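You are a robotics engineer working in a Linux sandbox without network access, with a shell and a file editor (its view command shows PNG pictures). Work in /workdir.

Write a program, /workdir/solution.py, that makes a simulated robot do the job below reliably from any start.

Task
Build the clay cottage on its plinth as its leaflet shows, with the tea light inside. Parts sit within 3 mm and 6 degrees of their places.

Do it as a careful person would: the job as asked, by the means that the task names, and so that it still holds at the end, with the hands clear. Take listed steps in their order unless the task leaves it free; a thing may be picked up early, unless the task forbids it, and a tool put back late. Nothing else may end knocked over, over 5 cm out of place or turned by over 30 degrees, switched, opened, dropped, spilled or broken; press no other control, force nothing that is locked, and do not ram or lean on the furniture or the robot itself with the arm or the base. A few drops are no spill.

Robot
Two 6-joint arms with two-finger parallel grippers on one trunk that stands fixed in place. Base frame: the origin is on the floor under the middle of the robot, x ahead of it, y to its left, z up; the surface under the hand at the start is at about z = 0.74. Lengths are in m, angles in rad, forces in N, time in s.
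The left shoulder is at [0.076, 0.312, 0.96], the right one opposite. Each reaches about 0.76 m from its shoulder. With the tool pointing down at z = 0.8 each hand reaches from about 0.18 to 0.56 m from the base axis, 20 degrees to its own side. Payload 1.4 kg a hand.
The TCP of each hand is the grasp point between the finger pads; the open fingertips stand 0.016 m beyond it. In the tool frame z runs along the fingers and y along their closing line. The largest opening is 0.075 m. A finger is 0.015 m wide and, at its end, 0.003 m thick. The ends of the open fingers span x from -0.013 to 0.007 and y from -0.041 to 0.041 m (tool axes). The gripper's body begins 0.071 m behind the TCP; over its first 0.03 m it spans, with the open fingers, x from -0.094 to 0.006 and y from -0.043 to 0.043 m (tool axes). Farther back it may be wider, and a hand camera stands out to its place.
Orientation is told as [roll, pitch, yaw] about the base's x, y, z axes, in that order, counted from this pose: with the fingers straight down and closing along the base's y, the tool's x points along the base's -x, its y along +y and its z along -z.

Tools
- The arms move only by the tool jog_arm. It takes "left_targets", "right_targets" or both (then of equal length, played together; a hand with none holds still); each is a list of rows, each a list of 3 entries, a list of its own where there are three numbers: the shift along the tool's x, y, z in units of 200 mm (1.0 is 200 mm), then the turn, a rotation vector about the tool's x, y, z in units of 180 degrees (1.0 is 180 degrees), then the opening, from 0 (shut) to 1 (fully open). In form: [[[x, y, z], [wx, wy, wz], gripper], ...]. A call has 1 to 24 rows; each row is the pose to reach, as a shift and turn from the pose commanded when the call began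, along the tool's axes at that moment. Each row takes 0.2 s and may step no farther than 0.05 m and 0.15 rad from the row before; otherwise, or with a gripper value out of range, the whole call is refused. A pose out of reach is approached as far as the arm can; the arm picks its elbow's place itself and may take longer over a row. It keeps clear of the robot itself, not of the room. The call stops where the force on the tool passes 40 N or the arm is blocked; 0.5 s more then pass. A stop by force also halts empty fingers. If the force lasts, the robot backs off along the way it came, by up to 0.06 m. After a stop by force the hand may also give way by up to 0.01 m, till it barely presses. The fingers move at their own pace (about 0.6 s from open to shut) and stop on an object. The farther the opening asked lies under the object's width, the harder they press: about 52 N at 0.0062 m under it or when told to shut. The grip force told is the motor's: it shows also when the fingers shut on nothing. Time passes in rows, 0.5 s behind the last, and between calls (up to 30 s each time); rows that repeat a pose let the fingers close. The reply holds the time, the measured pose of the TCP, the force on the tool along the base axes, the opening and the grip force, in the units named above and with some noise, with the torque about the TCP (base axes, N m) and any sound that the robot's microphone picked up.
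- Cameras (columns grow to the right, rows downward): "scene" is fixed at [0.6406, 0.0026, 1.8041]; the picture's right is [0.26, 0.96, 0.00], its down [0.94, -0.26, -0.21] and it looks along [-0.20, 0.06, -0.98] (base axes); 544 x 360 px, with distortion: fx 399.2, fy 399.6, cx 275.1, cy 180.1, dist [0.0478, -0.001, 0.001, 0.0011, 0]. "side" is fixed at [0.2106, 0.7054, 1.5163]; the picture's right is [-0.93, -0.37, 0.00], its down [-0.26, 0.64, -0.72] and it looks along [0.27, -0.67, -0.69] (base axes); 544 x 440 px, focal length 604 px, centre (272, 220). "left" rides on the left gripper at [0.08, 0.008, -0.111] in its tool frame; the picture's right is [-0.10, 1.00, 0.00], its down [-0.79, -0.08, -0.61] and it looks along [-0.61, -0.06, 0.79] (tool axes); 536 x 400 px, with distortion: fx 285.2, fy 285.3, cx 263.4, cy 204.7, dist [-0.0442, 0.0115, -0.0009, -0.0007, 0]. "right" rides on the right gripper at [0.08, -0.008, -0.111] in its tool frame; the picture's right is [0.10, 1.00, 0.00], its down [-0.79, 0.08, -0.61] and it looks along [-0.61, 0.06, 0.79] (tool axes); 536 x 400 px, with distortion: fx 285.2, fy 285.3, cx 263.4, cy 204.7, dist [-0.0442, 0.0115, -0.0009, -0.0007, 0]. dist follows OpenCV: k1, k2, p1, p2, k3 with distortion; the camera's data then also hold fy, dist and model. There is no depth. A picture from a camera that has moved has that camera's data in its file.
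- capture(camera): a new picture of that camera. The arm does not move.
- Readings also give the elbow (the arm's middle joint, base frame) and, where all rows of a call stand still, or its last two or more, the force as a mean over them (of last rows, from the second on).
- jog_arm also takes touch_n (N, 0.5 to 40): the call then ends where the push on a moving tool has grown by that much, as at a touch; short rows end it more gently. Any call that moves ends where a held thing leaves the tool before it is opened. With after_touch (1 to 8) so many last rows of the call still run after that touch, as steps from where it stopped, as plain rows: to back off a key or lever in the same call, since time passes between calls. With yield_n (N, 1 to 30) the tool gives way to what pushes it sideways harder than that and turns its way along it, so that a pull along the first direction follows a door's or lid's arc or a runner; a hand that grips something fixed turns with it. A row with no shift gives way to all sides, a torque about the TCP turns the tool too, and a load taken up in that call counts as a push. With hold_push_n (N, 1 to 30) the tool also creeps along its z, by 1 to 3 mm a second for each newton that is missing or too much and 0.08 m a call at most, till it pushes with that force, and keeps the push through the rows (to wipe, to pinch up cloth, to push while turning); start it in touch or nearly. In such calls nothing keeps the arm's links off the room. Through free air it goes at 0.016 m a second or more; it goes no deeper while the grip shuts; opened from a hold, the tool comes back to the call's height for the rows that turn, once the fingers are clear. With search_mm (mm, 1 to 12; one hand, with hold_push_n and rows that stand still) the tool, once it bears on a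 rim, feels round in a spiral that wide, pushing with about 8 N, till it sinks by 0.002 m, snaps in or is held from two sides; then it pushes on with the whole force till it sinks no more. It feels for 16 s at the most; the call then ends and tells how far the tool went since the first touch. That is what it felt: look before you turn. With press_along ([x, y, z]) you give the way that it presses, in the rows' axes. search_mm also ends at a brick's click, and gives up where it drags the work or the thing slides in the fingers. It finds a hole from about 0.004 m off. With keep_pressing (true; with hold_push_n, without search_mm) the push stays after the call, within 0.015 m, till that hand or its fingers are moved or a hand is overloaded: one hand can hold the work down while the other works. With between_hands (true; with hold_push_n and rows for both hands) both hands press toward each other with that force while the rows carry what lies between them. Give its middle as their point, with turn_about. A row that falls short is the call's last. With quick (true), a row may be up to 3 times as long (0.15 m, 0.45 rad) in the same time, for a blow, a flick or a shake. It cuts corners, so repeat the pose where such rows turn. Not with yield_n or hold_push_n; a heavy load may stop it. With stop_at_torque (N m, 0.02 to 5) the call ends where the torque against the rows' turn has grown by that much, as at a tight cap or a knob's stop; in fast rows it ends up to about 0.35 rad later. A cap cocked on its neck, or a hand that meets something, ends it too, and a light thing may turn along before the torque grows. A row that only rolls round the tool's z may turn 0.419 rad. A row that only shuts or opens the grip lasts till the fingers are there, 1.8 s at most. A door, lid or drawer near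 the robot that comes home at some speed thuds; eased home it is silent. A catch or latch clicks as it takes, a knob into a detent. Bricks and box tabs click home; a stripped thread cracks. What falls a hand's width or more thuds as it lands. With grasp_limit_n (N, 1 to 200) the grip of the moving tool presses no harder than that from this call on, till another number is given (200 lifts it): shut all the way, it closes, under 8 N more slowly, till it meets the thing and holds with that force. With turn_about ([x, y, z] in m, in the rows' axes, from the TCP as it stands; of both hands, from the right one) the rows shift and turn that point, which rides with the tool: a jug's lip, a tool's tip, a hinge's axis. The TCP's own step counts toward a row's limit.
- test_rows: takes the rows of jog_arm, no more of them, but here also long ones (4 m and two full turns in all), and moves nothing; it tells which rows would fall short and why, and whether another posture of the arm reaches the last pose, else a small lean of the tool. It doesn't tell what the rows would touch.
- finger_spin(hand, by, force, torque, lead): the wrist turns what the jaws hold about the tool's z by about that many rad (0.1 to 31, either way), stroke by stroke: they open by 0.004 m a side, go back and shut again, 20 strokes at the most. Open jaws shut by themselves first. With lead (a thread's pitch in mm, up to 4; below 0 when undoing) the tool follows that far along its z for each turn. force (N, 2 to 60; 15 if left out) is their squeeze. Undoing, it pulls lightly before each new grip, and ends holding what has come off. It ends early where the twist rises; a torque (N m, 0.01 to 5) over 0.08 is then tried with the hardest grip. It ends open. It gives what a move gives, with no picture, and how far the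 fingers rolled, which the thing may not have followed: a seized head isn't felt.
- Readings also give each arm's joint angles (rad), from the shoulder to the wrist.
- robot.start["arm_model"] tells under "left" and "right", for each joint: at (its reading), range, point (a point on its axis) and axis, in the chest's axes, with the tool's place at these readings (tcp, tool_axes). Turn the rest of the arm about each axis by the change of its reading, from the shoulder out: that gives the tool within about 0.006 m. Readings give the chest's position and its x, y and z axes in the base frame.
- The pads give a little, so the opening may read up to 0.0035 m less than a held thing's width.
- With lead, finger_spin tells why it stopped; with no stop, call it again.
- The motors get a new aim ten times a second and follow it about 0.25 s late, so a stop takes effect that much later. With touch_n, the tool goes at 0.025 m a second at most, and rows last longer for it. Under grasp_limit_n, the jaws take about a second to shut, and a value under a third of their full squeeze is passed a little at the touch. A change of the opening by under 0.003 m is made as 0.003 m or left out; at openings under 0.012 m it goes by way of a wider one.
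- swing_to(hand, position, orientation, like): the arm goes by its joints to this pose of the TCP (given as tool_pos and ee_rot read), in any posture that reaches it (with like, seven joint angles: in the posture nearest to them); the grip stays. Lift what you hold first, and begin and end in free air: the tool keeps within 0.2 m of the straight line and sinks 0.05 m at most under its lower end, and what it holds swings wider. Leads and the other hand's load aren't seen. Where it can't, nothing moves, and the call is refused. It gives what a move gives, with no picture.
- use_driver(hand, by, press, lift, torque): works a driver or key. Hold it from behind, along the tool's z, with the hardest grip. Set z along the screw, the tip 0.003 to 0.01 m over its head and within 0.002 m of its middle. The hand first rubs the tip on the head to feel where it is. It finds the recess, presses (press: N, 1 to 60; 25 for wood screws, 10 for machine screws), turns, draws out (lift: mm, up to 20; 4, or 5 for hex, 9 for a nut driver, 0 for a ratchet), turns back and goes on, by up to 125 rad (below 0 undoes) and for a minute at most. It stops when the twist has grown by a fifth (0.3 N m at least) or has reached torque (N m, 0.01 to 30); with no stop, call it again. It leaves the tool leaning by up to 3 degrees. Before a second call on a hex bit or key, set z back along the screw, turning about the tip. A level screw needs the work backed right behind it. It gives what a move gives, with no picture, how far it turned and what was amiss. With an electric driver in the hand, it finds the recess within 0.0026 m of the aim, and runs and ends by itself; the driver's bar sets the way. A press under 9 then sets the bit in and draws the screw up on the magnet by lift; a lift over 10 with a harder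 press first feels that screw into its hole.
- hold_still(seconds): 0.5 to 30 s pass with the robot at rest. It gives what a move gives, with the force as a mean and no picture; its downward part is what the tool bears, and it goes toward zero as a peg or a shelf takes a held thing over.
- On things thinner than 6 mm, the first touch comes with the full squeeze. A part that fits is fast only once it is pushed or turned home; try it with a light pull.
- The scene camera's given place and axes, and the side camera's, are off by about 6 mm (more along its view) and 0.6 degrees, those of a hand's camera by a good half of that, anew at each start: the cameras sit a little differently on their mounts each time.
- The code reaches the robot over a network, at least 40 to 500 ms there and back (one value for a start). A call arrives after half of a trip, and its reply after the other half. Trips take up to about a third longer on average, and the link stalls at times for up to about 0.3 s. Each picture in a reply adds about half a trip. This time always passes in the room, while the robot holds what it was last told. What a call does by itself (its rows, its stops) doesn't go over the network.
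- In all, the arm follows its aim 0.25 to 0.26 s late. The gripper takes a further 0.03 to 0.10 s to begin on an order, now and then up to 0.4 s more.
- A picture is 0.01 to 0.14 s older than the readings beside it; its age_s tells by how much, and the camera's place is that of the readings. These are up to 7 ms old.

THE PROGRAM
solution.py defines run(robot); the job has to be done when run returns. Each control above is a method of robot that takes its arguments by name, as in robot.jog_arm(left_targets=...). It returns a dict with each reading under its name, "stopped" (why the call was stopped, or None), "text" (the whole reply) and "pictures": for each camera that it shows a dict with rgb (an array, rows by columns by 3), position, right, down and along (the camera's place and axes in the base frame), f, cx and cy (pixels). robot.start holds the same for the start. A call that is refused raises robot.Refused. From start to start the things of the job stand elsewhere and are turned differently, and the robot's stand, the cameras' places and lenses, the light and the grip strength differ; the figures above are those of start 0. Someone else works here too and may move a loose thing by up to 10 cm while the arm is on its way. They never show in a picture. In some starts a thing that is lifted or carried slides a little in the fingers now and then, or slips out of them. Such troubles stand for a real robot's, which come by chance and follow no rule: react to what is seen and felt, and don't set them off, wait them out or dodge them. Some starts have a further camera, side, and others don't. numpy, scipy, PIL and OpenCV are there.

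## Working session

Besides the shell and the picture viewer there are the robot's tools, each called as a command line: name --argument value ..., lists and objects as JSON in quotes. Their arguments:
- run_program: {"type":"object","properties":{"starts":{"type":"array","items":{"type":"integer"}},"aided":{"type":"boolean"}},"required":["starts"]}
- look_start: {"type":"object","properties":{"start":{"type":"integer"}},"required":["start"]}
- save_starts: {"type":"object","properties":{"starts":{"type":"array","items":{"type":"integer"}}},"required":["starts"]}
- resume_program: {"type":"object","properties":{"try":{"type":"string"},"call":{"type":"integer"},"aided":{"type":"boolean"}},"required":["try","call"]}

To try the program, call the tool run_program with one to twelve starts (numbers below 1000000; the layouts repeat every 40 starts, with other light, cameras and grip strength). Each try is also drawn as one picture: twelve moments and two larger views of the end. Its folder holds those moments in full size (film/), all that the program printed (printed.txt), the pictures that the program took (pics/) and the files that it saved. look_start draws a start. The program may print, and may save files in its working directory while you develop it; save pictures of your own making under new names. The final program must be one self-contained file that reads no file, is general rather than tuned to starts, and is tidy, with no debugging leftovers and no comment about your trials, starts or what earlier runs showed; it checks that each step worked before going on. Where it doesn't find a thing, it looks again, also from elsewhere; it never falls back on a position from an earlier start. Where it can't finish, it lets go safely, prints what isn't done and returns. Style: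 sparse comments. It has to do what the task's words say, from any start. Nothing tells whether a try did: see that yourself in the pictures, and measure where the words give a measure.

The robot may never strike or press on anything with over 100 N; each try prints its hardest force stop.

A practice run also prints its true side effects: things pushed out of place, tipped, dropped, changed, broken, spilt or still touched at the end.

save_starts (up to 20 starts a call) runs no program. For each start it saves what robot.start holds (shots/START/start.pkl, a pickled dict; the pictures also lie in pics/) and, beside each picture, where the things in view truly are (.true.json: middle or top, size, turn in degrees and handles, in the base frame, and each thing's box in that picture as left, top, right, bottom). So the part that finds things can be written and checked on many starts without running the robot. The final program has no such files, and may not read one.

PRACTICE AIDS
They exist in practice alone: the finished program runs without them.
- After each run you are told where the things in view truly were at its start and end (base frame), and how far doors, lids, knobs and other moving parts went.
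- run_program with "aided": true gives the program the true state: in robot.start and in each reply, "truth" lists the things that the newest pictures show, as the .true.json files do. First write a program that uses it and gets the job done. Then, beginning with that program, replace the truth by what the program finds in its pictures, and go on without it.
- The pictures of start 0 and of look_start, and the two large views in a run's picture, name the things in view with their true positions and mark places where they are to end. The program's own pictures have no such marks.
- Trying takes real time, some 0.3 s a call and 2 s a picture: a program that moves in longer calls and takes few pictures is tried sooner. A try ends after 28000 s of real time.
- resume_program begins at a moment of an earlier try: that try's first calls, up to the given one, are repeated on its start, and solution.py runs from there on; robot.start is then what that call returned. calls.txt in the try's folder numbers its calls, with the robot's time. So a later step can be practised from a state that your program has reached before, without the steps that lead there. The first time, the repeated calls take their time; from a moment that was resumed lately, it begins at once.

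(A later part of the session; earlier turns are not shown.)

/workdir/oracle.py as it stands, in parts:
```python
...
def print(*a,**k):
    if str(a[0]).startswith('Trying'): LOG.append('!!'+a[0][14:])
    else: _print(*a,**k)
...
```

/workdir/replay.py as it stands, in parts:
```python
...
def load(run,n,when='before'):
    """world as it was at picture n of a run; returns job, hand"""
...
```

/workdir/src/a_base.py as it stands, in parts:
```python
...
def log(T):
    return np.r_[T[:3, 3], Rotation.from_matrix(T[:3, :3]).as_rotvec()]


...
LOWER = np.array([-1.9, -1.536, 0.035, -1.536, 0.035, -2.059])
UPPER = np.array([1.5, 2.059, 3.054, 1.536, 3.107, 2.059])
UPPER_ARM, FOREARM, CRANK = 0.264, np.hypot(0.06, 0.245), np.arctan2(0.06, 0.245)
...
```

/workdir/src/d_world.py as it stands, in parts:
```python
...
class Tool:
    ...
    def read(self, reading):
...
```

View /workdir/v/a.png

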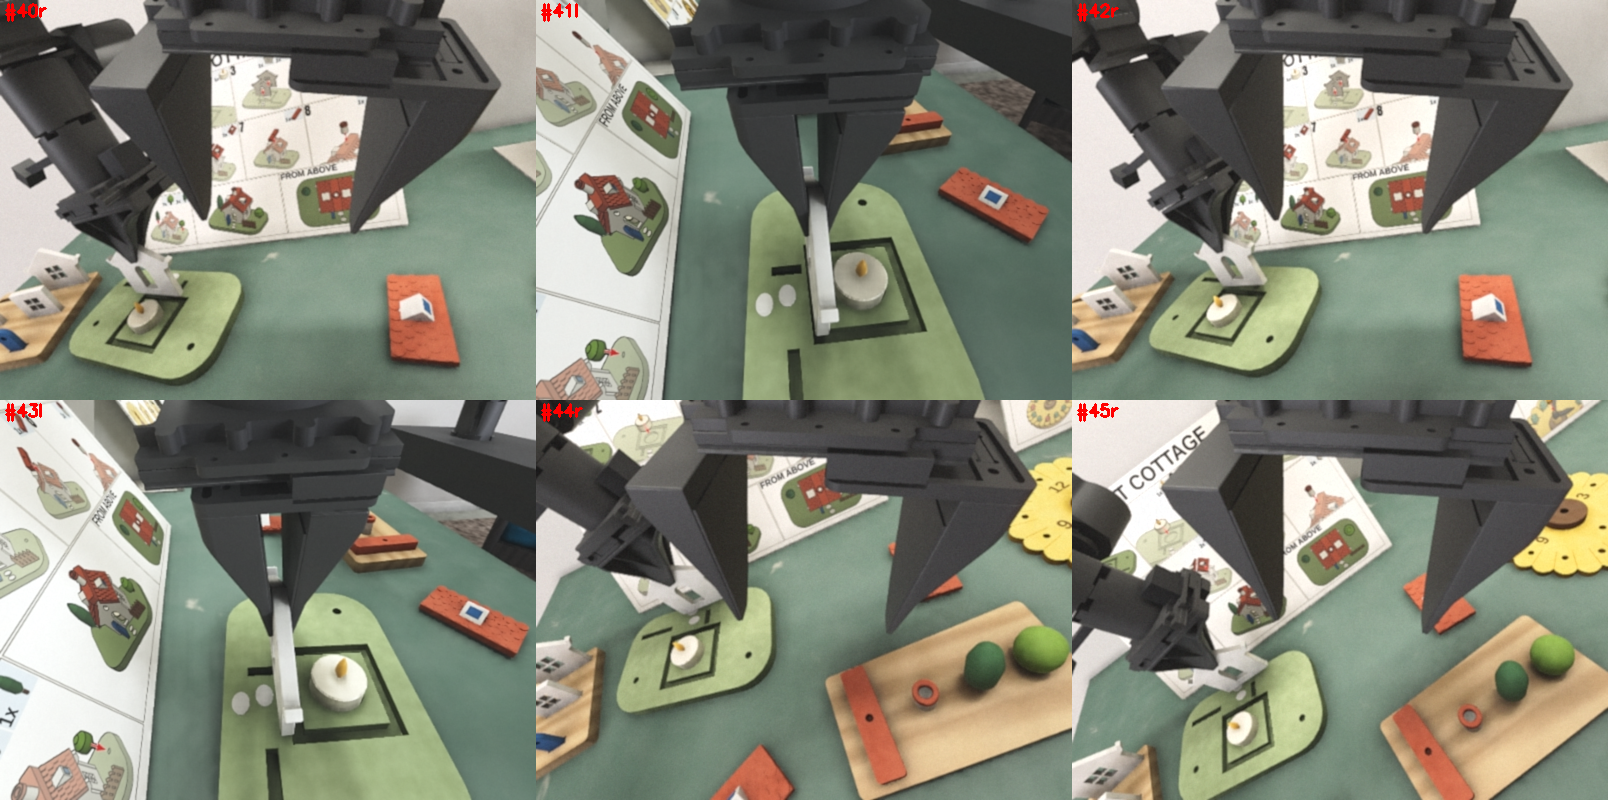

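```bash
cd /workdir && python3 - <<'EOF'
exec(open('replay.py').read())
np.set_printoptions(precision=3,suppress=True,linewidth=200)
S=pickle.load(open('runs/025_start30/log.pkl','rb'))
for e in S:
    if 36<=e['n']<=53:
        for w in 'before','after':
            t=e[w]['tools'][0];print(e['n'],e['side'],w,t['reading'],t['q']-t['reading'],t['T'][:3,3])
print(LOWER,UPPER,CRANK)
EOF
sed -n 92,108p runs/025_start30/calls.txt; sed -n 64p runs/025_start30/log.txt
```

```text
36 left before [-0.218  0.782  1.377  0.925  1.693  1.513] [-0.006  0.006  0.003  0.047  0.007  0.017] [0.496 0.377 0.813]
36 left after [-0.218  0.785  1.371  0.926  1.693  1.514] [-0.006  0.005  0.004  0.047  0.005  0.017] [0.497 0.377 0.814]
37 left before [-0.22   0.7    1.129  1.258  1.691  1.517] [-0.005  0.008  0.005  0.046  0.01   0.016] [0.495 0.377 0.908]
37 left after [-0.218  0.707  1.118  1.264  1.691  1.517] [-0.005  0.008  0.004  0.045  0.007  0.015] [0.496 0.376 0.909]
38 right before [ 0.557  0.967  0.658  1.422  1.426 -1.182] [-0.01   0.009  0.004  0.046  0.016  0.014] [0.478 0.067 0.907]
38 right after [ 0.557  0.967  0.658  1.422  1.426 -1.182] [-0.01   0.011  0.008  0.048  0.017  0.013] [0.478 0.068 0.905]
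39 left before [ 0.557  0.967  0.658  1.422  1.426 -1.182] [-0.01   0.011  0.008  0.048  0.017  0.013] [0.478 0.068 0.905]
39 left after [ 0.555  0.972  0.651  1.426  1.425 -1.183] [-0.006  0.011  0.006  0.047  0.016  0.014] [0.478 0.066 0.905]
40 right before [ 0.555  0.953  0.962  1.131  1.424 -1.183] [-0.006  0.011  0.002  0.046  0.016  0.014] [0.478 0.066 0.837]
40 right after [ 0.555  0.953  0.962  1.131  1.424 -1.183] [-0.005  0.011  0.002  0.045  0.016  0.013] [0.478 0.065 0.836]
41 left before [ 0.555  0.953  0.962  1.131  1.424 -1.183] [-0.005  0.011  0.002  0.045  0.016  0.013] [0.478 0.065 0.836]
41 left after [ 0.553  0.957  0.955  1.133  1.423 -1.185] [-0.004  0.011  0.003  0.046  0.016  0.013] [0.479 0.065 0.836]
42 right before [ 0.494  1.194  0.513  1.372  1.3   -1.234] [-0.002  0.01   0.005  0.047  0.016  0.014] [0.502 0.061 0.832]
42 right after [ 0.494  1.194  0.513  1.372  1.3   -1.234] [-0.005  0.01   0.007  0.051  0.018  0.014] [0.502 0.063 0.831]
43 left before [ 0.494  1.194  0.513  1.372  1.3   -1.234] [-0.005  0.01   0.007  0.051  0.018  0.014] [0.502 0.063 0.831]
43 left after [ 0.493  1.199  0.503  1.376  1.301 -1.236] [-0.002  0.016 -0.003  0.049  0.019  0.012] [0.504 0.061 0.831]
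44 right before [ 0.503  1.283  0.407  1.354  1.321 -1.237] [-0.007  0.016 -0.003  0.049  0.019  0.012] [0.517 0.055 0.812]
44 right after [ 0.503  1.283  0.407  1.354  1.321 -1.237] [-0.006  0.017 -0.005  0.05   0.019  0.013] [0.517 0.055 0.812]
45 right before [ 0.503  1.283  0.407  1.354  1.321 -1.237] [-0.006  0.017 -0.005  0.05   0.019  0.013] [0.517 0.055 0.812]
45 right after [ 0.503  1.283  0.407  1.354  1.321 -1.237] [-0.006  0.013 -0.011  0.046  0.02   0.013] [0.52  0.054 0.816]
46 right before [ 0.504  1.379  0.182  1.473  1.325 -1.243] [-0.006  0.013 -0.008  0.049  0.019  0.012] [0.521 0.053 0.822]
46 right after [ 0.504  1.379  0.182  1.473  1.325 -1.243] [-0.006  0.016 -0.005  0.052  0.019  0.013] [0.519 0.054 0.82 ]
47 right before [ 0.504  1.379  0.182  1.473  1.325 -1.243] [-0.006  0.016 -0.005  0.052  0.019  0.013] [0.519 0.054 0.82 ]
47 right after [ 0.504  1.379  0.182  1.473  1.325 -1.243] [-0.005  0.018 -0.002  0.057  0.018  0.014] [0.517 0.054 0.819]
48 right before [ 0.532  1.276  0.037  1.518  1.342 -1.131] [-0.005  0.018 -0.003  0.055  0.017  0.014] [0.526 0.033 0.907]
48 right after [ 0.532  1.276  0.037  1.518  1.342 -1.131] [-0.006  0.018 -0.003  0.055  0.017  0.014] [0.526 0.033 0.907]
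49 right before [ 0.532  1.276  0.037  1.518  1.342 -1.131] [-0.006  0.018 -0.003  0.055  0.017  0.014] [0.526 0.033 0.907]
49 right after [ 0.532  1.276  0.037  1.518  1.342 -1.131] [-0.006  0.018 -0.003  0.055  0.017  0.014] [0.526 0.034 0.907]
50 right before [0.494 0.92  0.74  1.356 1.635 1.45 ] [-0.001  0.02  -0.013  0.051  0.015  0.015] [0.481 0.039 0.909]
50 right after [0.494 0.92  0.74  1.356 1.635 1.45 ] [-0.001  0.02  -0.017  0.048  0.015  0.016] [0.483 0.038 0.91 ]
51 right before [0.494 0.92  0.74  1.356 1.635 1.45 ] [-0.001  0.02  -0.017  0.048  0.015  0.016] [0.483 0.038 0.91 ]
51 right after [0.494 0.92  0.74  1.356 1.635 1.45 ] [ 0.     0.02  -0.019  0.047  0.015  0.017] [0.483 0.038 0.911]
52 right before [ 0.654  0.377  1.627  1.023  1.438 -1.18 ] [-0.006  0.021 -0.014  0.05   0.016  0.014] [0.364 0.095 0.909]
52 right after [ 0.654  0.377  1.627  1.023  1.438 -1.18 ] [-0.007  0.021 -0.016  0.048  0.017  0.013] [0.366 0.095 0.909]
53 left before [ 0.654  0.377  1.627  1.023  1.438 -1.18 ] [-0.007  0.021 -0.016  0.048  0.017  0.013] [0.366 0.095 0.909]
53 left after [ 0.652  0.377  1.627  1.021  1.438 -1.182] [-0.005  0.024 -0.015  0.052  0.016  0.01 ] [0.365 0.096 0.908]
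[-1.9   -1.536  0.035 -1.536  0.035 -2.059] [1.5   2.059 3.054 1.536 3.107 2.059] 0.2401710078601731
92 238.2 s jog_arm
93 238.4 s capture
94 239.1 s capture
95 240.7 s jog_arm
96 241.8 s jog_arm
97 242.9 s jog_arm
98 243.1 s capture
99 243.5 s capture
100 245.4 s jog_arm
101 246.7 s jog_arm
102 246.8 s capture
103 248.3 s capture
104 251.1 s jog_arm
105 256.9 s jog_arm
106 259.2 s jog_arm
107 266.5 s jog_arm
108 269.0 s jog_arm
 251 TEXT stopped in row 10 (left hand): the force on the tool passed its limit at 40 N (the readings are from after the stop); the commanded pose is now the measured one ["left joints allow a turn about the tool's z of: [0.698, 0.0]", 'stops so far: 1, the hardest at 40 N', 'stopped in row 10 (left hand): the force on the tool passed its limit at 40 N (the readings are from after the stop); the commanded pose is now the measured one']
```

```bash
cd /workdir && wc -l src/*.py && ls
```

```text
   171 src/a_base.py
   263 src/b_geo.py
   133 src/c_kit.py
   161 src/d_world.py
   399 src/e_view.py
   153 src/f_scene.py
   253 src/g_hand.py
   178 src/h_plan.py
   597 src/i_job.py
  2308 total
bundle.py
calib0.py
chk.py
cmp.py
dev0.py
dev1.py
dev2.py
dev_live.py
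ed.py
errs.py
exp
exp_arms.py
exp_ctl.py
exp_ins.py
exp_tree.py
faces.py
fitgrip.py
fitkin.py
fitpart.py
fitpl.py
fitsb.py
ins.py
kitpar.py
lay.py
lg.py
mk.sh
mont.py
old
oracle.py
pics
plfit.pkl
pv.py
replay.py
runs
rv.py
sbfit.pkl
shots
solution.py
src
src_old1
src_old2
src_old3
src_old4
src_old5
src_old6
start0
step.py
summ.py
t.py
t2.py
tr.py
trees.py
v
```

```bash
cd /workdir && cat src/i_job.py | head -480
```

```text
# ---------------------------------------------------------------- the job

PECKS, TRIES = 6, 18
GROUND = Block(None, np.eye(4))
COVERS = {'tea light': 'roof', 'doorway gable': 'roof', 'window gable': 'roof', 'wall': 'roof', 'roof': 'ridge', 'ridge': 'chimney'}


def landmarks(model, T, below=np.inf):
    points = model.points[model.points[:, 2] < below]
    return app(T, points[::1 + len(points) // 16])


class Job:
    def __init__(self, robot):
        self.world = World(robot)
        self.hands, self.plinth = self.world.hands, self.world.plinth
        self.parts = [self.world[name] for name in PARTS]
        self.slides, self.attempts = 0, collections.Counter()
        self.dragged = collections.defaultdict(lambda: np.zeros(6))

    def holder(self, part):
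        return next((hand for hand in self.hands if hand.held is part), None)

    def riders(self, thing):
        return [part for part in self.parts if part.parent is thing]

    # ------------------------------------------------------------ finding

    def free_hands(self):
        return [hand for hand in self.hands if not hand.held]

    def look_at(self, points, focus, distance=0.24, steepness=50 * DEG, hands=None, **options):
        for _ in range(3):
            hand, T = viewpoint(self.world, hands or self.free_hands(), points, distance, steepness, **options)
            if hand and (norm(log(inv(hand.T) @ T)) < 1e-6 or hand.travel(T, FULL_OPENING)):
                return self.world.look(hand, focus)
            distance *= 1.15
        raise Trouble('no camera can be brought to see the place')

    def inspect(self, thing):
        """Whether a close look shows the thing where it is thought to be."""
        across, ends_alike = np.zeros(3), thing.kind == 'roof' and thing.parent is None
        for side in -1, 1, -1:
            view = self.look_at(landmarks(thing.model, thing.T), [thing, thing.parent], 0.2 + thing.model.radius / 2, ignore=[thing],
                                across=across, towards=side * ends_alike * thing.T[:3, 0])
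            if view.found[thing].absent or view.found[thing].good and (not ends_alike or self.world.face(view, thing)):
                return view.found[thing].good
            across = view.camera.T[:3, 2] * (2, 2, 0) * (not ends_alike)
        return view.found[thing].good

    def views_of_table(self):
        for hand in self.free_hands():
            hand.park()
        yield self.world.look()
        for x, y in itertools.product((0.38, 0.56), (0, 0.22, -0.22)):
            yield self.look_at(np.array([[x, y, TABLE + 0.03]]), [], 0.34, 65 * DEG)

    def locate(self, thing):
        """Makes sure where a thing is, searching the table if it isn't where it was."""
        if thing.known and self.inspect(thing):
            return
        if thing.parent:
            self.locate(thing.parent)
            if self.inspect(thing):
                return
        thing.lose()
        for view in self.views_of_table():
            if self.world.spot(view, thing) and self.inspect(thing):
                return self.world.unclutter(thing)
            thing.local = None
        raise Trouble(f'the {thing.kind} is nowhere to be seen')

    def get_bearings(self):
        """Finds everything, and lets each arm learn its errors by seeing the plinth from several postures."""
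        world = self.world
        for hand in self.hands:
            hand.park()
        world.survey()
        if not self.plinth.known:
            self.locate(self.plinth)
        for hand in self.hands:
            across = np.zeros(3)
            for distance, steepness in (0.32, 65), (0.26, 50), (0.24, 60):
                points = landmarks(self.plinth.model, self.plinth.T)
                view = self.look_at(points, [self.plinth], distance, steepness * DEG, [hand], ignore=[self.plinth], across=across)
                view.match([hand.body])
                across = view.camera.T[:3, 2] * (2, 2, 0)
            hand.park()
        for thing in world.things.values():
            if thing.parent is None and thing is not self.plinth:
                self.locate(thing)

    # ------------------------------------------------------------ planning

    def places(self, part):
        """The part's free places, each as the thing it rests on and the pose there."""
        if part.kind == 'chimney':
            return [(self.world['ridge'], ON_RIDGE)]
        twins = [other for other in self.parts if other.kind == part.kind and other is not part and other.known]
        return [(self.plinth, place) for place in PLACES[part.kind]
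                if all(norm((self.plinth.T @ place - twin.T)[:3, 3]) > 0.012 for twin in twins)]

    def seated(self, part):
        """Whether the part is at one of its places, with something to spare: the less, the harder it is to do better."""
        if part.parent is not self.plinth:
            return False
        error, middle = inv(self.world.socket(part)) @ part.local, part.model.middle * (0, 0, 1)
        allowed = min(1.9 + 0.25 * self.attempts[part] + 0.5 * bool(self.covers(part)), 3) * MM
        return norm(app(error, middle) - middle) < allowed and norm(log(error)[3:]) < 4.5 * DEG

    def covers(self, part):
        """The parts of a later step that rest on this one or shut it in."""
        return [other for other in self.riders(self.plinth) if other.kind == COVERS.get(part.kind)]

    def gables(self):
        return [part for part in self.riders(self.plinth) if 'gable' in part.kind]

    def holds(self, part):
        """A part in the hand has only the grasp that it is in."""
        hand = self.holder(part)
        return (inv(part.local)[None], np.array([hand.width]), np.zeros(1)) if hand else grasps(part.kind)

    def around(self, part):
        """The other bodies, with those that are seated taken as standing just right."""
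        return [Block(body.model, self.plinth.T @ self.world.socket(body)) if body in self.parts and self.seated(body) else body
                for body in self.world.bodies() if body is not part]

    def stand(self, part, T=None, gap=TAKE_GAP, stroke=STROKE):
        return Stand(self.hands, part.kind, part.T if T is None else T, self.around(part), gap, stroke, self.holds(part))

    def takes(self, part):
        if self.holder(part):
            return np.array([[[0 if hand.held is part else np.inf]] for hand in self.hands])
        return self.stand(part).costs()

    def direct_plan(self, part, noise=0.0):
        takes = self.takes(part)
        plans = [best_plan(self.world, takes, self.stand(part, base.T @ place, LEAVE_GAP, stroke_of(part.kind)), base, noise)
                 for base, place in self.places(part)]
        return min(plans, key=lambda plan: plan.cost)

    def clear_for(self, thing, T, margin, ignore=(), extra=()):
        """Whether a thing would stand on the table at that pose without touching anything."""
        group = [thing, *self.riders(thing)]
        crowd, sides = self.world.crowd([*group, *ignore], extra), ConvexHull(self.world.top).equations
        crowd.floor = 0
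        overhang = (app(T, thing.model.verts)[:, :2] @ sides[:, :2].T + sides[:, 2]).max()
        return overhang < 0.01 and crowd.room([Block(body.model, T @ inv(thing.T) @ body.T) for body in group]) > margin - thing.model.fuzz

    def relay_plan(self, part, reserved=()):
        """A move to a free spot on the table, best one from which the part can be taken to its place."""
        bodies = self.around(part)
        stand = functools.partial(Stand, self.hands, part.kind)
        leaves = np.min([stand(base.T @ place, bodies, LEAVE_GAP, stroke_of(part.kind)).costs().min(2) for base, place in self.places(part)], 0)
        leaves += grasps(part.kind)[2]
        rest = pose((0, 0, TABLE - part.model.verts[:, 2].min()))
        takes, holds = self.takes(part), self.holds(part)
        arriving, leaving = stand(rest, [], TAKE_GAP, holds=holds), stand(rest, [], TAKE_GAP)
        spots = []
        for x, y, yaw in self.world.rng.uniform((0.24, -0.34, -np.pi), (0.58, 0.34, np.pi), (400, 3)):
            move = pose((x, y, 0), rz(yaw))
            onward = min((leaving.costs(move).min(2) + leaves).min(), 2 * HOPELESS)
            spots.append(((takes.min(2) + arriving.costs(move).min(2) + arriving.base_costs).min() + onward + norm(part.T[:2, 3] - (x, y)), move @ rest))
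        best = np.inf, None
        for cost, T in sorted(spots, key=cheapness):
            if cost < best[0] and self.clear_for(part, T, 0.03, extra=reserved):
                plan = best_plan(self.world, takes, self.stand(part, T), GROUND)
                cost = plan.cost + min((stand(T, bodies, TAKE_GAP).costs().min(2) + leaves).min(), 2 * HOPELESS)
                best = min(best, (cost, plan), key=cheapness)
        if best[0] > 2 * HOPELESS and not (best[1] and (reserved or self.holder(part))):
            raise Trouble(f'no grasp brings the {part.kind} to its place')
        return best[1]

    def rest_plan(self, part):
        """A move that leaves a part safe for later: back in the peg board if it belongs there, else on the table."""
        board, slot = self.world['peg board'], STORE['peg board'].get(part.name)
        if slot is not None:
            target = self.stand(part, board.T @ raised(slot, -0.008 - slot[2, 3]), LEAVE_GAP)
            if (plan := best_plan(self.world, self.takes(part), target, board)).cost < HOPELESS:
                return plan
        return self.relay_plan(part)

    def effort(self, part):
        """How hard the part is to bring to its place, as a function of how its board or the plinth is moved."""
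        source = self.stand(part)
        free = PLACES[part.kind] if part.kind == 'chimney' else [place for _, place in self.places(part)]
        place = free[-part.name.endswith('2')]
        bodies = [self.plinth] + [Block(MODELS[kind], self.plinth.T @ other) for kind, other in finished_before(part.kind) if other is not place]
        target = Stand(self.hands, part.kind, self.plinth.T @ place, bodies, LEAVE_GAP, stroke_of(part.kind))
        takes, leaves = source.costs().min(2), target.costs().min(2)
        if part.parent is None:
            takes = takes.clip(max=2.5)
        elif np.isinf(takes.min()):
            takes = 1 + source.costs(pose(0.2 * (shoulder(np.sign(part.T[1, 3])) - part.T[:3, 3]) * (1, 1, 0))).min(2)

        def cost(thing, move):
            total = takes + target.costs(move).min(2) if thing is self.plinth else source.costs(move).min(2) + leaves
            return min((total + source.base_costs).min(), 2 * HOPELESS)
        return cost

    def efforts(self, thing):
        """The costs of all parts that are still to come from a board or to the plinth, as a function of its pose."""
        parts = [part for part in self.parts if part.known and not self.seated(part) and not self.holder(part)]
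        efforts = [self.effort(part) for part in parts if thing in (self.plinth, part.parent)]
        return lambda T: np.array([0] + [effort(thing, T @ inv(thing.T)) for effort in efforts])

    def bring_near(self, thing, anyway=False):
        """Slides the plinth or a board to where the arms manage its parts better, loose parts making way. Returns whether it did."""
        rng, efforts, is_plinth = self.world.rng, self.efforts(thing), thing is self.plinth
        now = efforts(thing.T)
        if now.max() < AWKWARD and not anyway:
            return False
        loose = [part for part in self.riders(None) if part.known and self.takes(part).min() < AWKWARD]
        inward = np.r_[(0.36, 0 if is_plinth else 0.3 * np.sign(thing.T[1, 3])) - thing.T[:2, 3], 0, 0, 0, 0]
        options = [(np.inf if anyway else now.sum() + now.max() - 1.5, np.zeros(6), [], [])]
        for k in range(400):
            scatter = rng.normal(0, spread(45, 30 * is_plinth) * LEVEL)
            by = scatter + inward * rng.uniform(0, 1) if k < 280 else 0.3 * scatter + min(options, key=cheapness)[1]
            way = [Block(thing.model, moved(thing.T, by * share)) for share in (1, 0.75, 0.5, 0.25)]
            clear = all(self.clear_for(thing, block.T, margin, loose) for block, margin in zip(way, (0.014, 0.01, 0.007, 0.003)))
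            if clear and norm(by[:3]) > 0.03 * anyway:
                costs, blocking = efforts(way[0].T), [part for part in loose if Crowd(way, 0).room([part]) < 0.02]
                trouble = (12 if is_plinth else 25) * norm(by[:3]) + 1.5 * abs(by[5]) + 3 * len(blocking)
                options.append((costs.sum() + costs.max() + trouble, by, way, blocking))
        for cost, by, way, blocking in sorted(options, key=cheapness)[:20]:
            if cost < options[0][0] and self.handle_for(thing, by):
                for part in blocking:
                    self.carry(part, self.relay_plan(part, way))
                return self.slide(thing, by)
        return False

    def put_back(self, board):
        """Slides a board back once its parts are in reach from there, at the latest before the last one leaves."""
        dragged = self.dragged[board]
        if norm(dragged[:3]) > 0.038 or abs(dragged[5]) > 20 * DEG:
            by = -dragged * max(1 - 0.015 / norm(dragged[:3]), 0.5)
            if len(self.riders(board)) == 1 or self.efforts(board)(moved(board.T, by)).max() < AWKWARD:
                return self.clear_for(board, moved(board.T, by), 0.003) and self.slide(board, by)

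    # ------------------------------------------------------------ handling

    def see(self, hand, thing):
        found = self.world.look(hand, [thing, thing.parent]).found
        if found[thing].absent or not (found[thing].good or found[thing.parent].good):
            raise Trouble(f'the {thing.kind} is not where it was')

    def approach(self, hand, thing, take, opening):
        """Comes down on a thing by eye, to a pose in its frame."""
        hand.reach(hand.over(thing.T @ take, STROKE), opening)
        self.see(hand, thing)
        for height in STROKE, 0.022:
            hand.lower(raised(thing.T @ take, height))
            self.see(hand, thing)

    def grasp(self, part, plan, gap=TAKE_GAP):
        hand = plan.hand
        self.approach(hand, part, plan.take, plan.width + gap)
        for _ in range(3):
            hand.lower(part.T @ plan.take, 0.008)
            self.world.look(hand, [part])
            if norm(log(inv(part.T @ plan.take) @ hand.T)[:3]) < 0.002:
                break
        hand.set_grip(0)
        if not -0.005 < hand.opening - plan.width < 0.003:
            self.release(hand, plan.width, part)
            raise Trouble(f'the fingers missed the {part.kind}')

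    def release(self, hand, width, part):
        """Takes the strain off, opens as wide as there is room for, and leaves upwards."""
        crowd = Crowd([body for body in self.world.bodies() if body is not part and body.model.mats[0] not in (LAWN, WOOD)], 0)
        gaps = [gap for gap in (0.012, 0.016, 0.022) if part is not self.plinth
                and crowd.room([block for h in (0, 0.02) for block in hand_shape(raised(hand.T, h), width + gap)]) > 0.003]
        hand.set_grip(width + max(gaps, default=LEAVE_GAP))
        hand.withdraw()

    def handle_for(self, thing, by):
        """How to hold a thing to slide it so: the plinth by its grooves while they are free, else by a part that stands in it."""
        move, options = moved(thing.T, by) @ inv(thing.T), []
        bare = thing is self.plinth and len(self.riders(thing)) < 2
        for handle in [thing] if bare else [part for part in self.riders(thing) if thing is not self.plinth or part.kind in PLATES]:
            stand = self.stand(handle, gap=0.006 if bare else TAKE_GAP)
            total = stand.costs() + stand.costs(move) + stand.base_costs[:, None] + (0 if bare else 15 * norm(handle.local[:2, 3]) + (handle.kind in ROUND))
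            h, g, k = np.unravel_index(total.argmin(), total.shape)
            options.append((Plan(total[h, g, k], self.hands[h], stand.widths[g], stand.turns[k] @ stand.G[g], None, None), handle, stand.gap))
        return min((option for option in options if np.isfinite(option[0].cost)), key=lambda option: option[0].cost, default=None)

    def drag(self, hand, thing, by):
        """Moves a held thing over the table in short steps, each with the force that it has shown to need."""
        start, in_hand, weights = thing.T, inv(hand.T) @ thing.T, np.array([1, 1, 0, 0, 0, 0.08])
        length, done, force = norm(by * weights), 0, 2.5
        for _ in range(12 + int(length / 0.01)):
            share = min(done + 0.012 / length, 1)
            aim = moved(start, by * share)
            hand.follow([hand.pressing(aim @ inv(in_hand), aim[:3, 3], force * by[:3] / length - (0, 0, 1.5))], 0.008)
            felt = difference(hand.T @ in_hand, start) * LEVEL
            thing.put(None, moved(start, felt), spread((3, 3, 0.5), (0.1, 0.1, 3)))
            done = (felt * weights) @ (by * weights) / length ** 2
            if (1 - done) * length < 0.005:
                return
            force = np.clip(force + 120 * (share - done) * length, 0, 10)

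    def slide(self, thing, by):
        """Drags the plinth or a board over the table. Returns whether a grasp allowed it."""
        if not (hold := self.handle_for(thing, by)):
            return False
        plan, handle, gap = hold
        self.world.other(plan.hand).park()
        self.grasp(handle, plan, gap)
        before = thing.T
        try:
            self.drag(plan.hand, thing, by)
        finally:
            self.dragged[thing] += difference(thing.T, before) * LEVEL
            self.release(plan.hand, plan.width, handle)
        felt = thing.T
        self.locate(thing)
        self.dragged[thing] += difference(thing.T, felt) * LEVEL
        return True

    def fetch(self, part):
        """Draws a part that lies too far out nearer, with the shut fingertips pressed on its top. Returns whether it could."""
        corners = app(part.T, part.model.verts[part.model.solids[0]])
        points = corners.mean(0) + 0.7 * (corners - corners.mean(0))
        points[:, 2] = corners[:, 2].max()
        others, itself, options = self.world.crowd([part]), Crowd([part]), []
        for hand, point, swerve, pitch, length in itertools.product(self.hands, points, (0, -0.5, 0.5), (52, 42), (0.09, 0.05)):
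            azimuth = np.arctan2(*(point - shoulder(hand.s))[1::-1])
            shift = rz(azimuth + swerve) @ (-length, 0, 0)
            way = [tool_pose(point + share * shift, azimuth, (pitch - 15 * share) * DEG) @ spot(-6, 0, -14.3) for share in (0, 0.5, 1)]
            cost = strain(hand, way[0], STROKE) + abs(swerve) - 20 * length + 20 * norm(np.cross(point - corners.mean(0), shift / length))
            if np.isfinite(cost) and itself.room(hand_shape(raised(way[0], 0.003), 0)) > 0.002 and self.clear_for(part, shifted(part.T, shift), 0.012):
                if others.room([block for T in way for block in hand_shape(T, 0)]) > 0.005:
                    options.append((cost, hand, [inv(part.T) @ T for T in way], shift))
        if not options:
            return False
        _, hand, way, shift = min(options, key=cheapness)
        self.world.other(hand).park()
        self.approach(hand, part, way[0], 0)
        hand.go(raised(part.T @ way[0], 0.006))
        hand.go(*[raised(part.T @ T, -0.005) for T in way], step=0.005)
        part.put(None, shifted(part.T, shift), spread((8, 8, 0.5), (0.1, 0.1, 10)))
        hand.withdraw()
        self.locate(part)
        return True

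    def station(self, part, plan):
        """Sets the other hand to watch the part's foot where it is to go, clear of the arm that carries it."""
        hand, leave = plan.hand, plan.base.T @ plan.leave
        poses = [raised(T, height) for T in (leave, part.T) for height in (0, 0.04, 0.08)]
        poses += [leave @ lead(part.kind, gate.hover, side)[0] for gate in self.gates(part, plan) for side in self.sides(part, plan, gate)]
        busy = [block for T in poses for block in arm_shape(hand.s, solve_joints(hand.s, T @ plan.take), plan.width + TAKE_GAP)]
        across = (leave @ plan.take @ hand.camera.local)[:3, 2] * (1.5, 1.5, 0)
        try:
            view = self.look_at(landmarks(part.model, raised(leave, 0.008), 0.025), [self.plinth, plan.base], 0.24, 30 * DEG,
                                [self.world.other(hand)], ignore=[part], busy=busy, across=across)
        except Trouble:
            self.world.other(hand).park()
            return
        if view.found[plan.base].absent:
            raise Trouble(f'the {plan.base.kind} is not where it was')

    def pick(self, part, plan):
        hand = plan.hand
        self.grasp(part, plan)
        offset = log(inv(hand.T) @ part.T @ plan.take) * (1, 0, 1, 0, 1, 0)
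        part.put(hand.tool, exp(offset) @ inv(plan.take), spread((1, 0.3, 1), (0.6, 1.5, 0.6)))
        hand.held, hand.width = part, plan.width
        hand.withdraw()
        self.world.look(hand)

    def gates(self, part, plan):
        return [ONTO_TABLE] if plan.base is GROUND else GATES[part.kind]

    def sides(self, part, plan, gate):
        """The ways round in which the part may go through a gate, those that leave most room for it and for the hand first."""
        leave, options = plan.base.T @ plan.leave, []
        crowd = Crowd([body for body in self.around(part) if body is not plan.base], 0)
        square = rz(np.arctan2(-plan.take[0, 1], plan.take[1, 1]) * (part.kind in ROUND))
        for a, b in itertools.product((1, -1) if gate.hover.tip else (1,), (1, -1) if gate.hover.lean else (1,)):
            side = square @ np.diag([a, b, 1])
            poses = np.array([leave @ lead(part.kind, move, side)[0] for move in [gate.hover] + [stage[-1] for stage in gate.stages[:3]]])
            tools = poses @ plan.take
            room = crowd.room([block for T in tools for block in hand_shape(T, plan.width)])
            beside = crowd.room([Block(part.model, T) for T in poses])
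            inward = 'gable' in part.kind and b * (inv(plan.leave) @ PLACES['tea light'][0])[1, 3] > 0
            cramped = np.exp(-room / 0.002) + np.exp(-plan.hand.tool.solve(tools)[1].min() / 0.06)
            options.append((cramped - 100 * min(beside, 0.003) + 0.5 * inward, side))
        options.sort(key=cheapness)
        return [side for cost, side in options[:2] if cost < options[0][0] + 0.3]

    def watch(self, plan, *focus):
        views = [self.world.look(hand, [self.plinth, *focus]) for hand in (self.world.other(plan.hand), plan.hand)]
        if all(view.found[plan.base].absent for view in views):
            raise Trouble(f'the {plan.base.kind} is not where it was')
        return views

    def feel_in(self, part, plan, gate, place, side):
        """One go at a gate, which is given up as soon as the part's leading corner is held up or strays."""
        hand = plan.hand

        def posture(move):
            offset, corner, force = lead(part.kind, move, side)
            goal = plan.base.T @ place
            return hand.pressing(goal @ offset @ inv(part.local), app(goal @ offset, corner), goal[:3, :3] @ force)

        hand.lower(plan.base.T @ place @ lead(part.kind, gate.hover, side)[0] @ inv(part.local), 0.008)
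        self.watch(plan)
        for stage in [[gate.hover] + gate.stages[0]] + gate.stages[1:]:
            hand.follow([posture(move) for move in stage], 0.004)
            offset, corner, _ = lead(part.kind, stage[-1], side)
            at = app(inv(plan.base.T @ place) @ part.T, corner)
            gap = at - app(offset, corner)
            if gap[2] > 0.003 or norm(gap[:2]) > 0.006 and at[2] > (gate.through + 1) * MM:
                break
        hand.go(hand.T, step=0.008)
        part.loosen(PUSHED / 2)
        hand.tool.loosen(0.7)
        self.watch(plan)

    def insert(self, part, plan, gate):
        """Leads the held part through a gate, trying anew wherever it catches."""
        hand, sides, aside = plan.hand, self.sides(part, plan, gate), np.eye(4)
        for peck in range(PECKS):
            self.feel_in(part, plan, gate, plan.leave @ aside, sides[peck % len(sides)])
            offset = inv(plan.base.T @ plan.leave) @ part.T
            heights = app(offset, sole(part.kind))[:, 2]
            if heights.max() > gate.through * MM:
                aside = exp(self.world.rng.normal(0, spread(0.6, 0.4) * LEVEL) * (peck > 0))
            elif abs(offset[1, 3]) > gate.play * MM:
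                aside = aside @ pose((0, -0.7 * offset[1, 3], 0))
            else:
                return
            hand.go(raised(hand.T, max((gate.hover.z + 2) * MM - heights.min(), 0)), step=0.008)
        hand.go(plan.base.T @ plan.leave @ pose((0, 0, stroke_of(part.kind))) @ inv(part.local), step=0.008)
        raise Trouble(f'the {part.kind} does not go into its place')

    def place(self, part, plan):
        """Brings the held part to a pose on a base, lets go, and sees that it stays there."""
        hand, base, gates = plan.hand, plan.base, self.gates(part, plan)
        entry = plan.leave @ spot(0, 0, gates[0].hover.z + 11)
        hand.reach(hand.over(base.T @ entry @ inv(part.local), 0.006))
        if not any(self.watch(plan, base)[0].found[thing].good for thing in (base, part)):
            self.station(part, plan)
        hand.lower(base.T @ entry @ inv(part.local))
        self.watch(plan)
        if Crowd(self.around(part)).room(hand_shape(base.T @ plan.leave @ inv(part.local), hand.opening)) < -0.001:
            raise Trouble(f'the {part.kind} sits badly in the fingers')
        for gate in gates:
            self.insert(part, plan, gate)
        part.hand_to(None if base is GROUND else base.root, spread(0.7, 1))
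        self.attempts[part] += part.parent is self.plinth
        if part.parent and part.kind not in ('roof', 'ridge'):
            part.put(part.parent, self.world.socket(part), ON_PLINTH)
        hand.held = None
        self.release(hand, hand.width, part)
        if not any(view.found[part].good for view in self.watch(plan, part, *self.gables())):
            self.locate(part)

    def straighten(self, part, noise):
        """Pinches a part that leans or has slid in its place and sets it right. Returns whether it was such a part, and in reach."""
        socket = self.world.socket(part)
        off = (inv(socket) @ part.local)[:3, 3]
        if part.kind in ROUND or abs(off[2]) > 0.002 or norm(off) > (0.003 if part.kind in PLATES else 0.005):
            return False
        target = self.stand(part, self.plinth.T @ socket, LEAVE_GAP)
        total = self.takes(part) + target.costs() + target.base_costs[:, None] + self.world.rng.uniform(0, noise, target.closeness.shape)
        h, g, k = np.unravel_index(total.argmin(), total.shape)
        if np.isinf(total[h, g, k]):
            return False
        hand, plan = self.hands[h], Plan(total[h, g, k], self.hands[h], target.widths[g], target.turns[k] @ target.G[g], None, None)
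        self.grasp(part, plan)
        right, in_hand = self.plinth.T @ socket, inv(hand.T) @ part.T
        force = np.array([0, 0, -1.5])
        for _ in range(4):
            hand.follow([hand.pressing(right @ inv(in_hand), right[:3, 3], force)], 0.004)
            short = (right - hand.T @ in_hand)[:3, 3] * (1, 1, 0)
            if part.kind in PLATES or norm(short) < 0.0008:
                break
```

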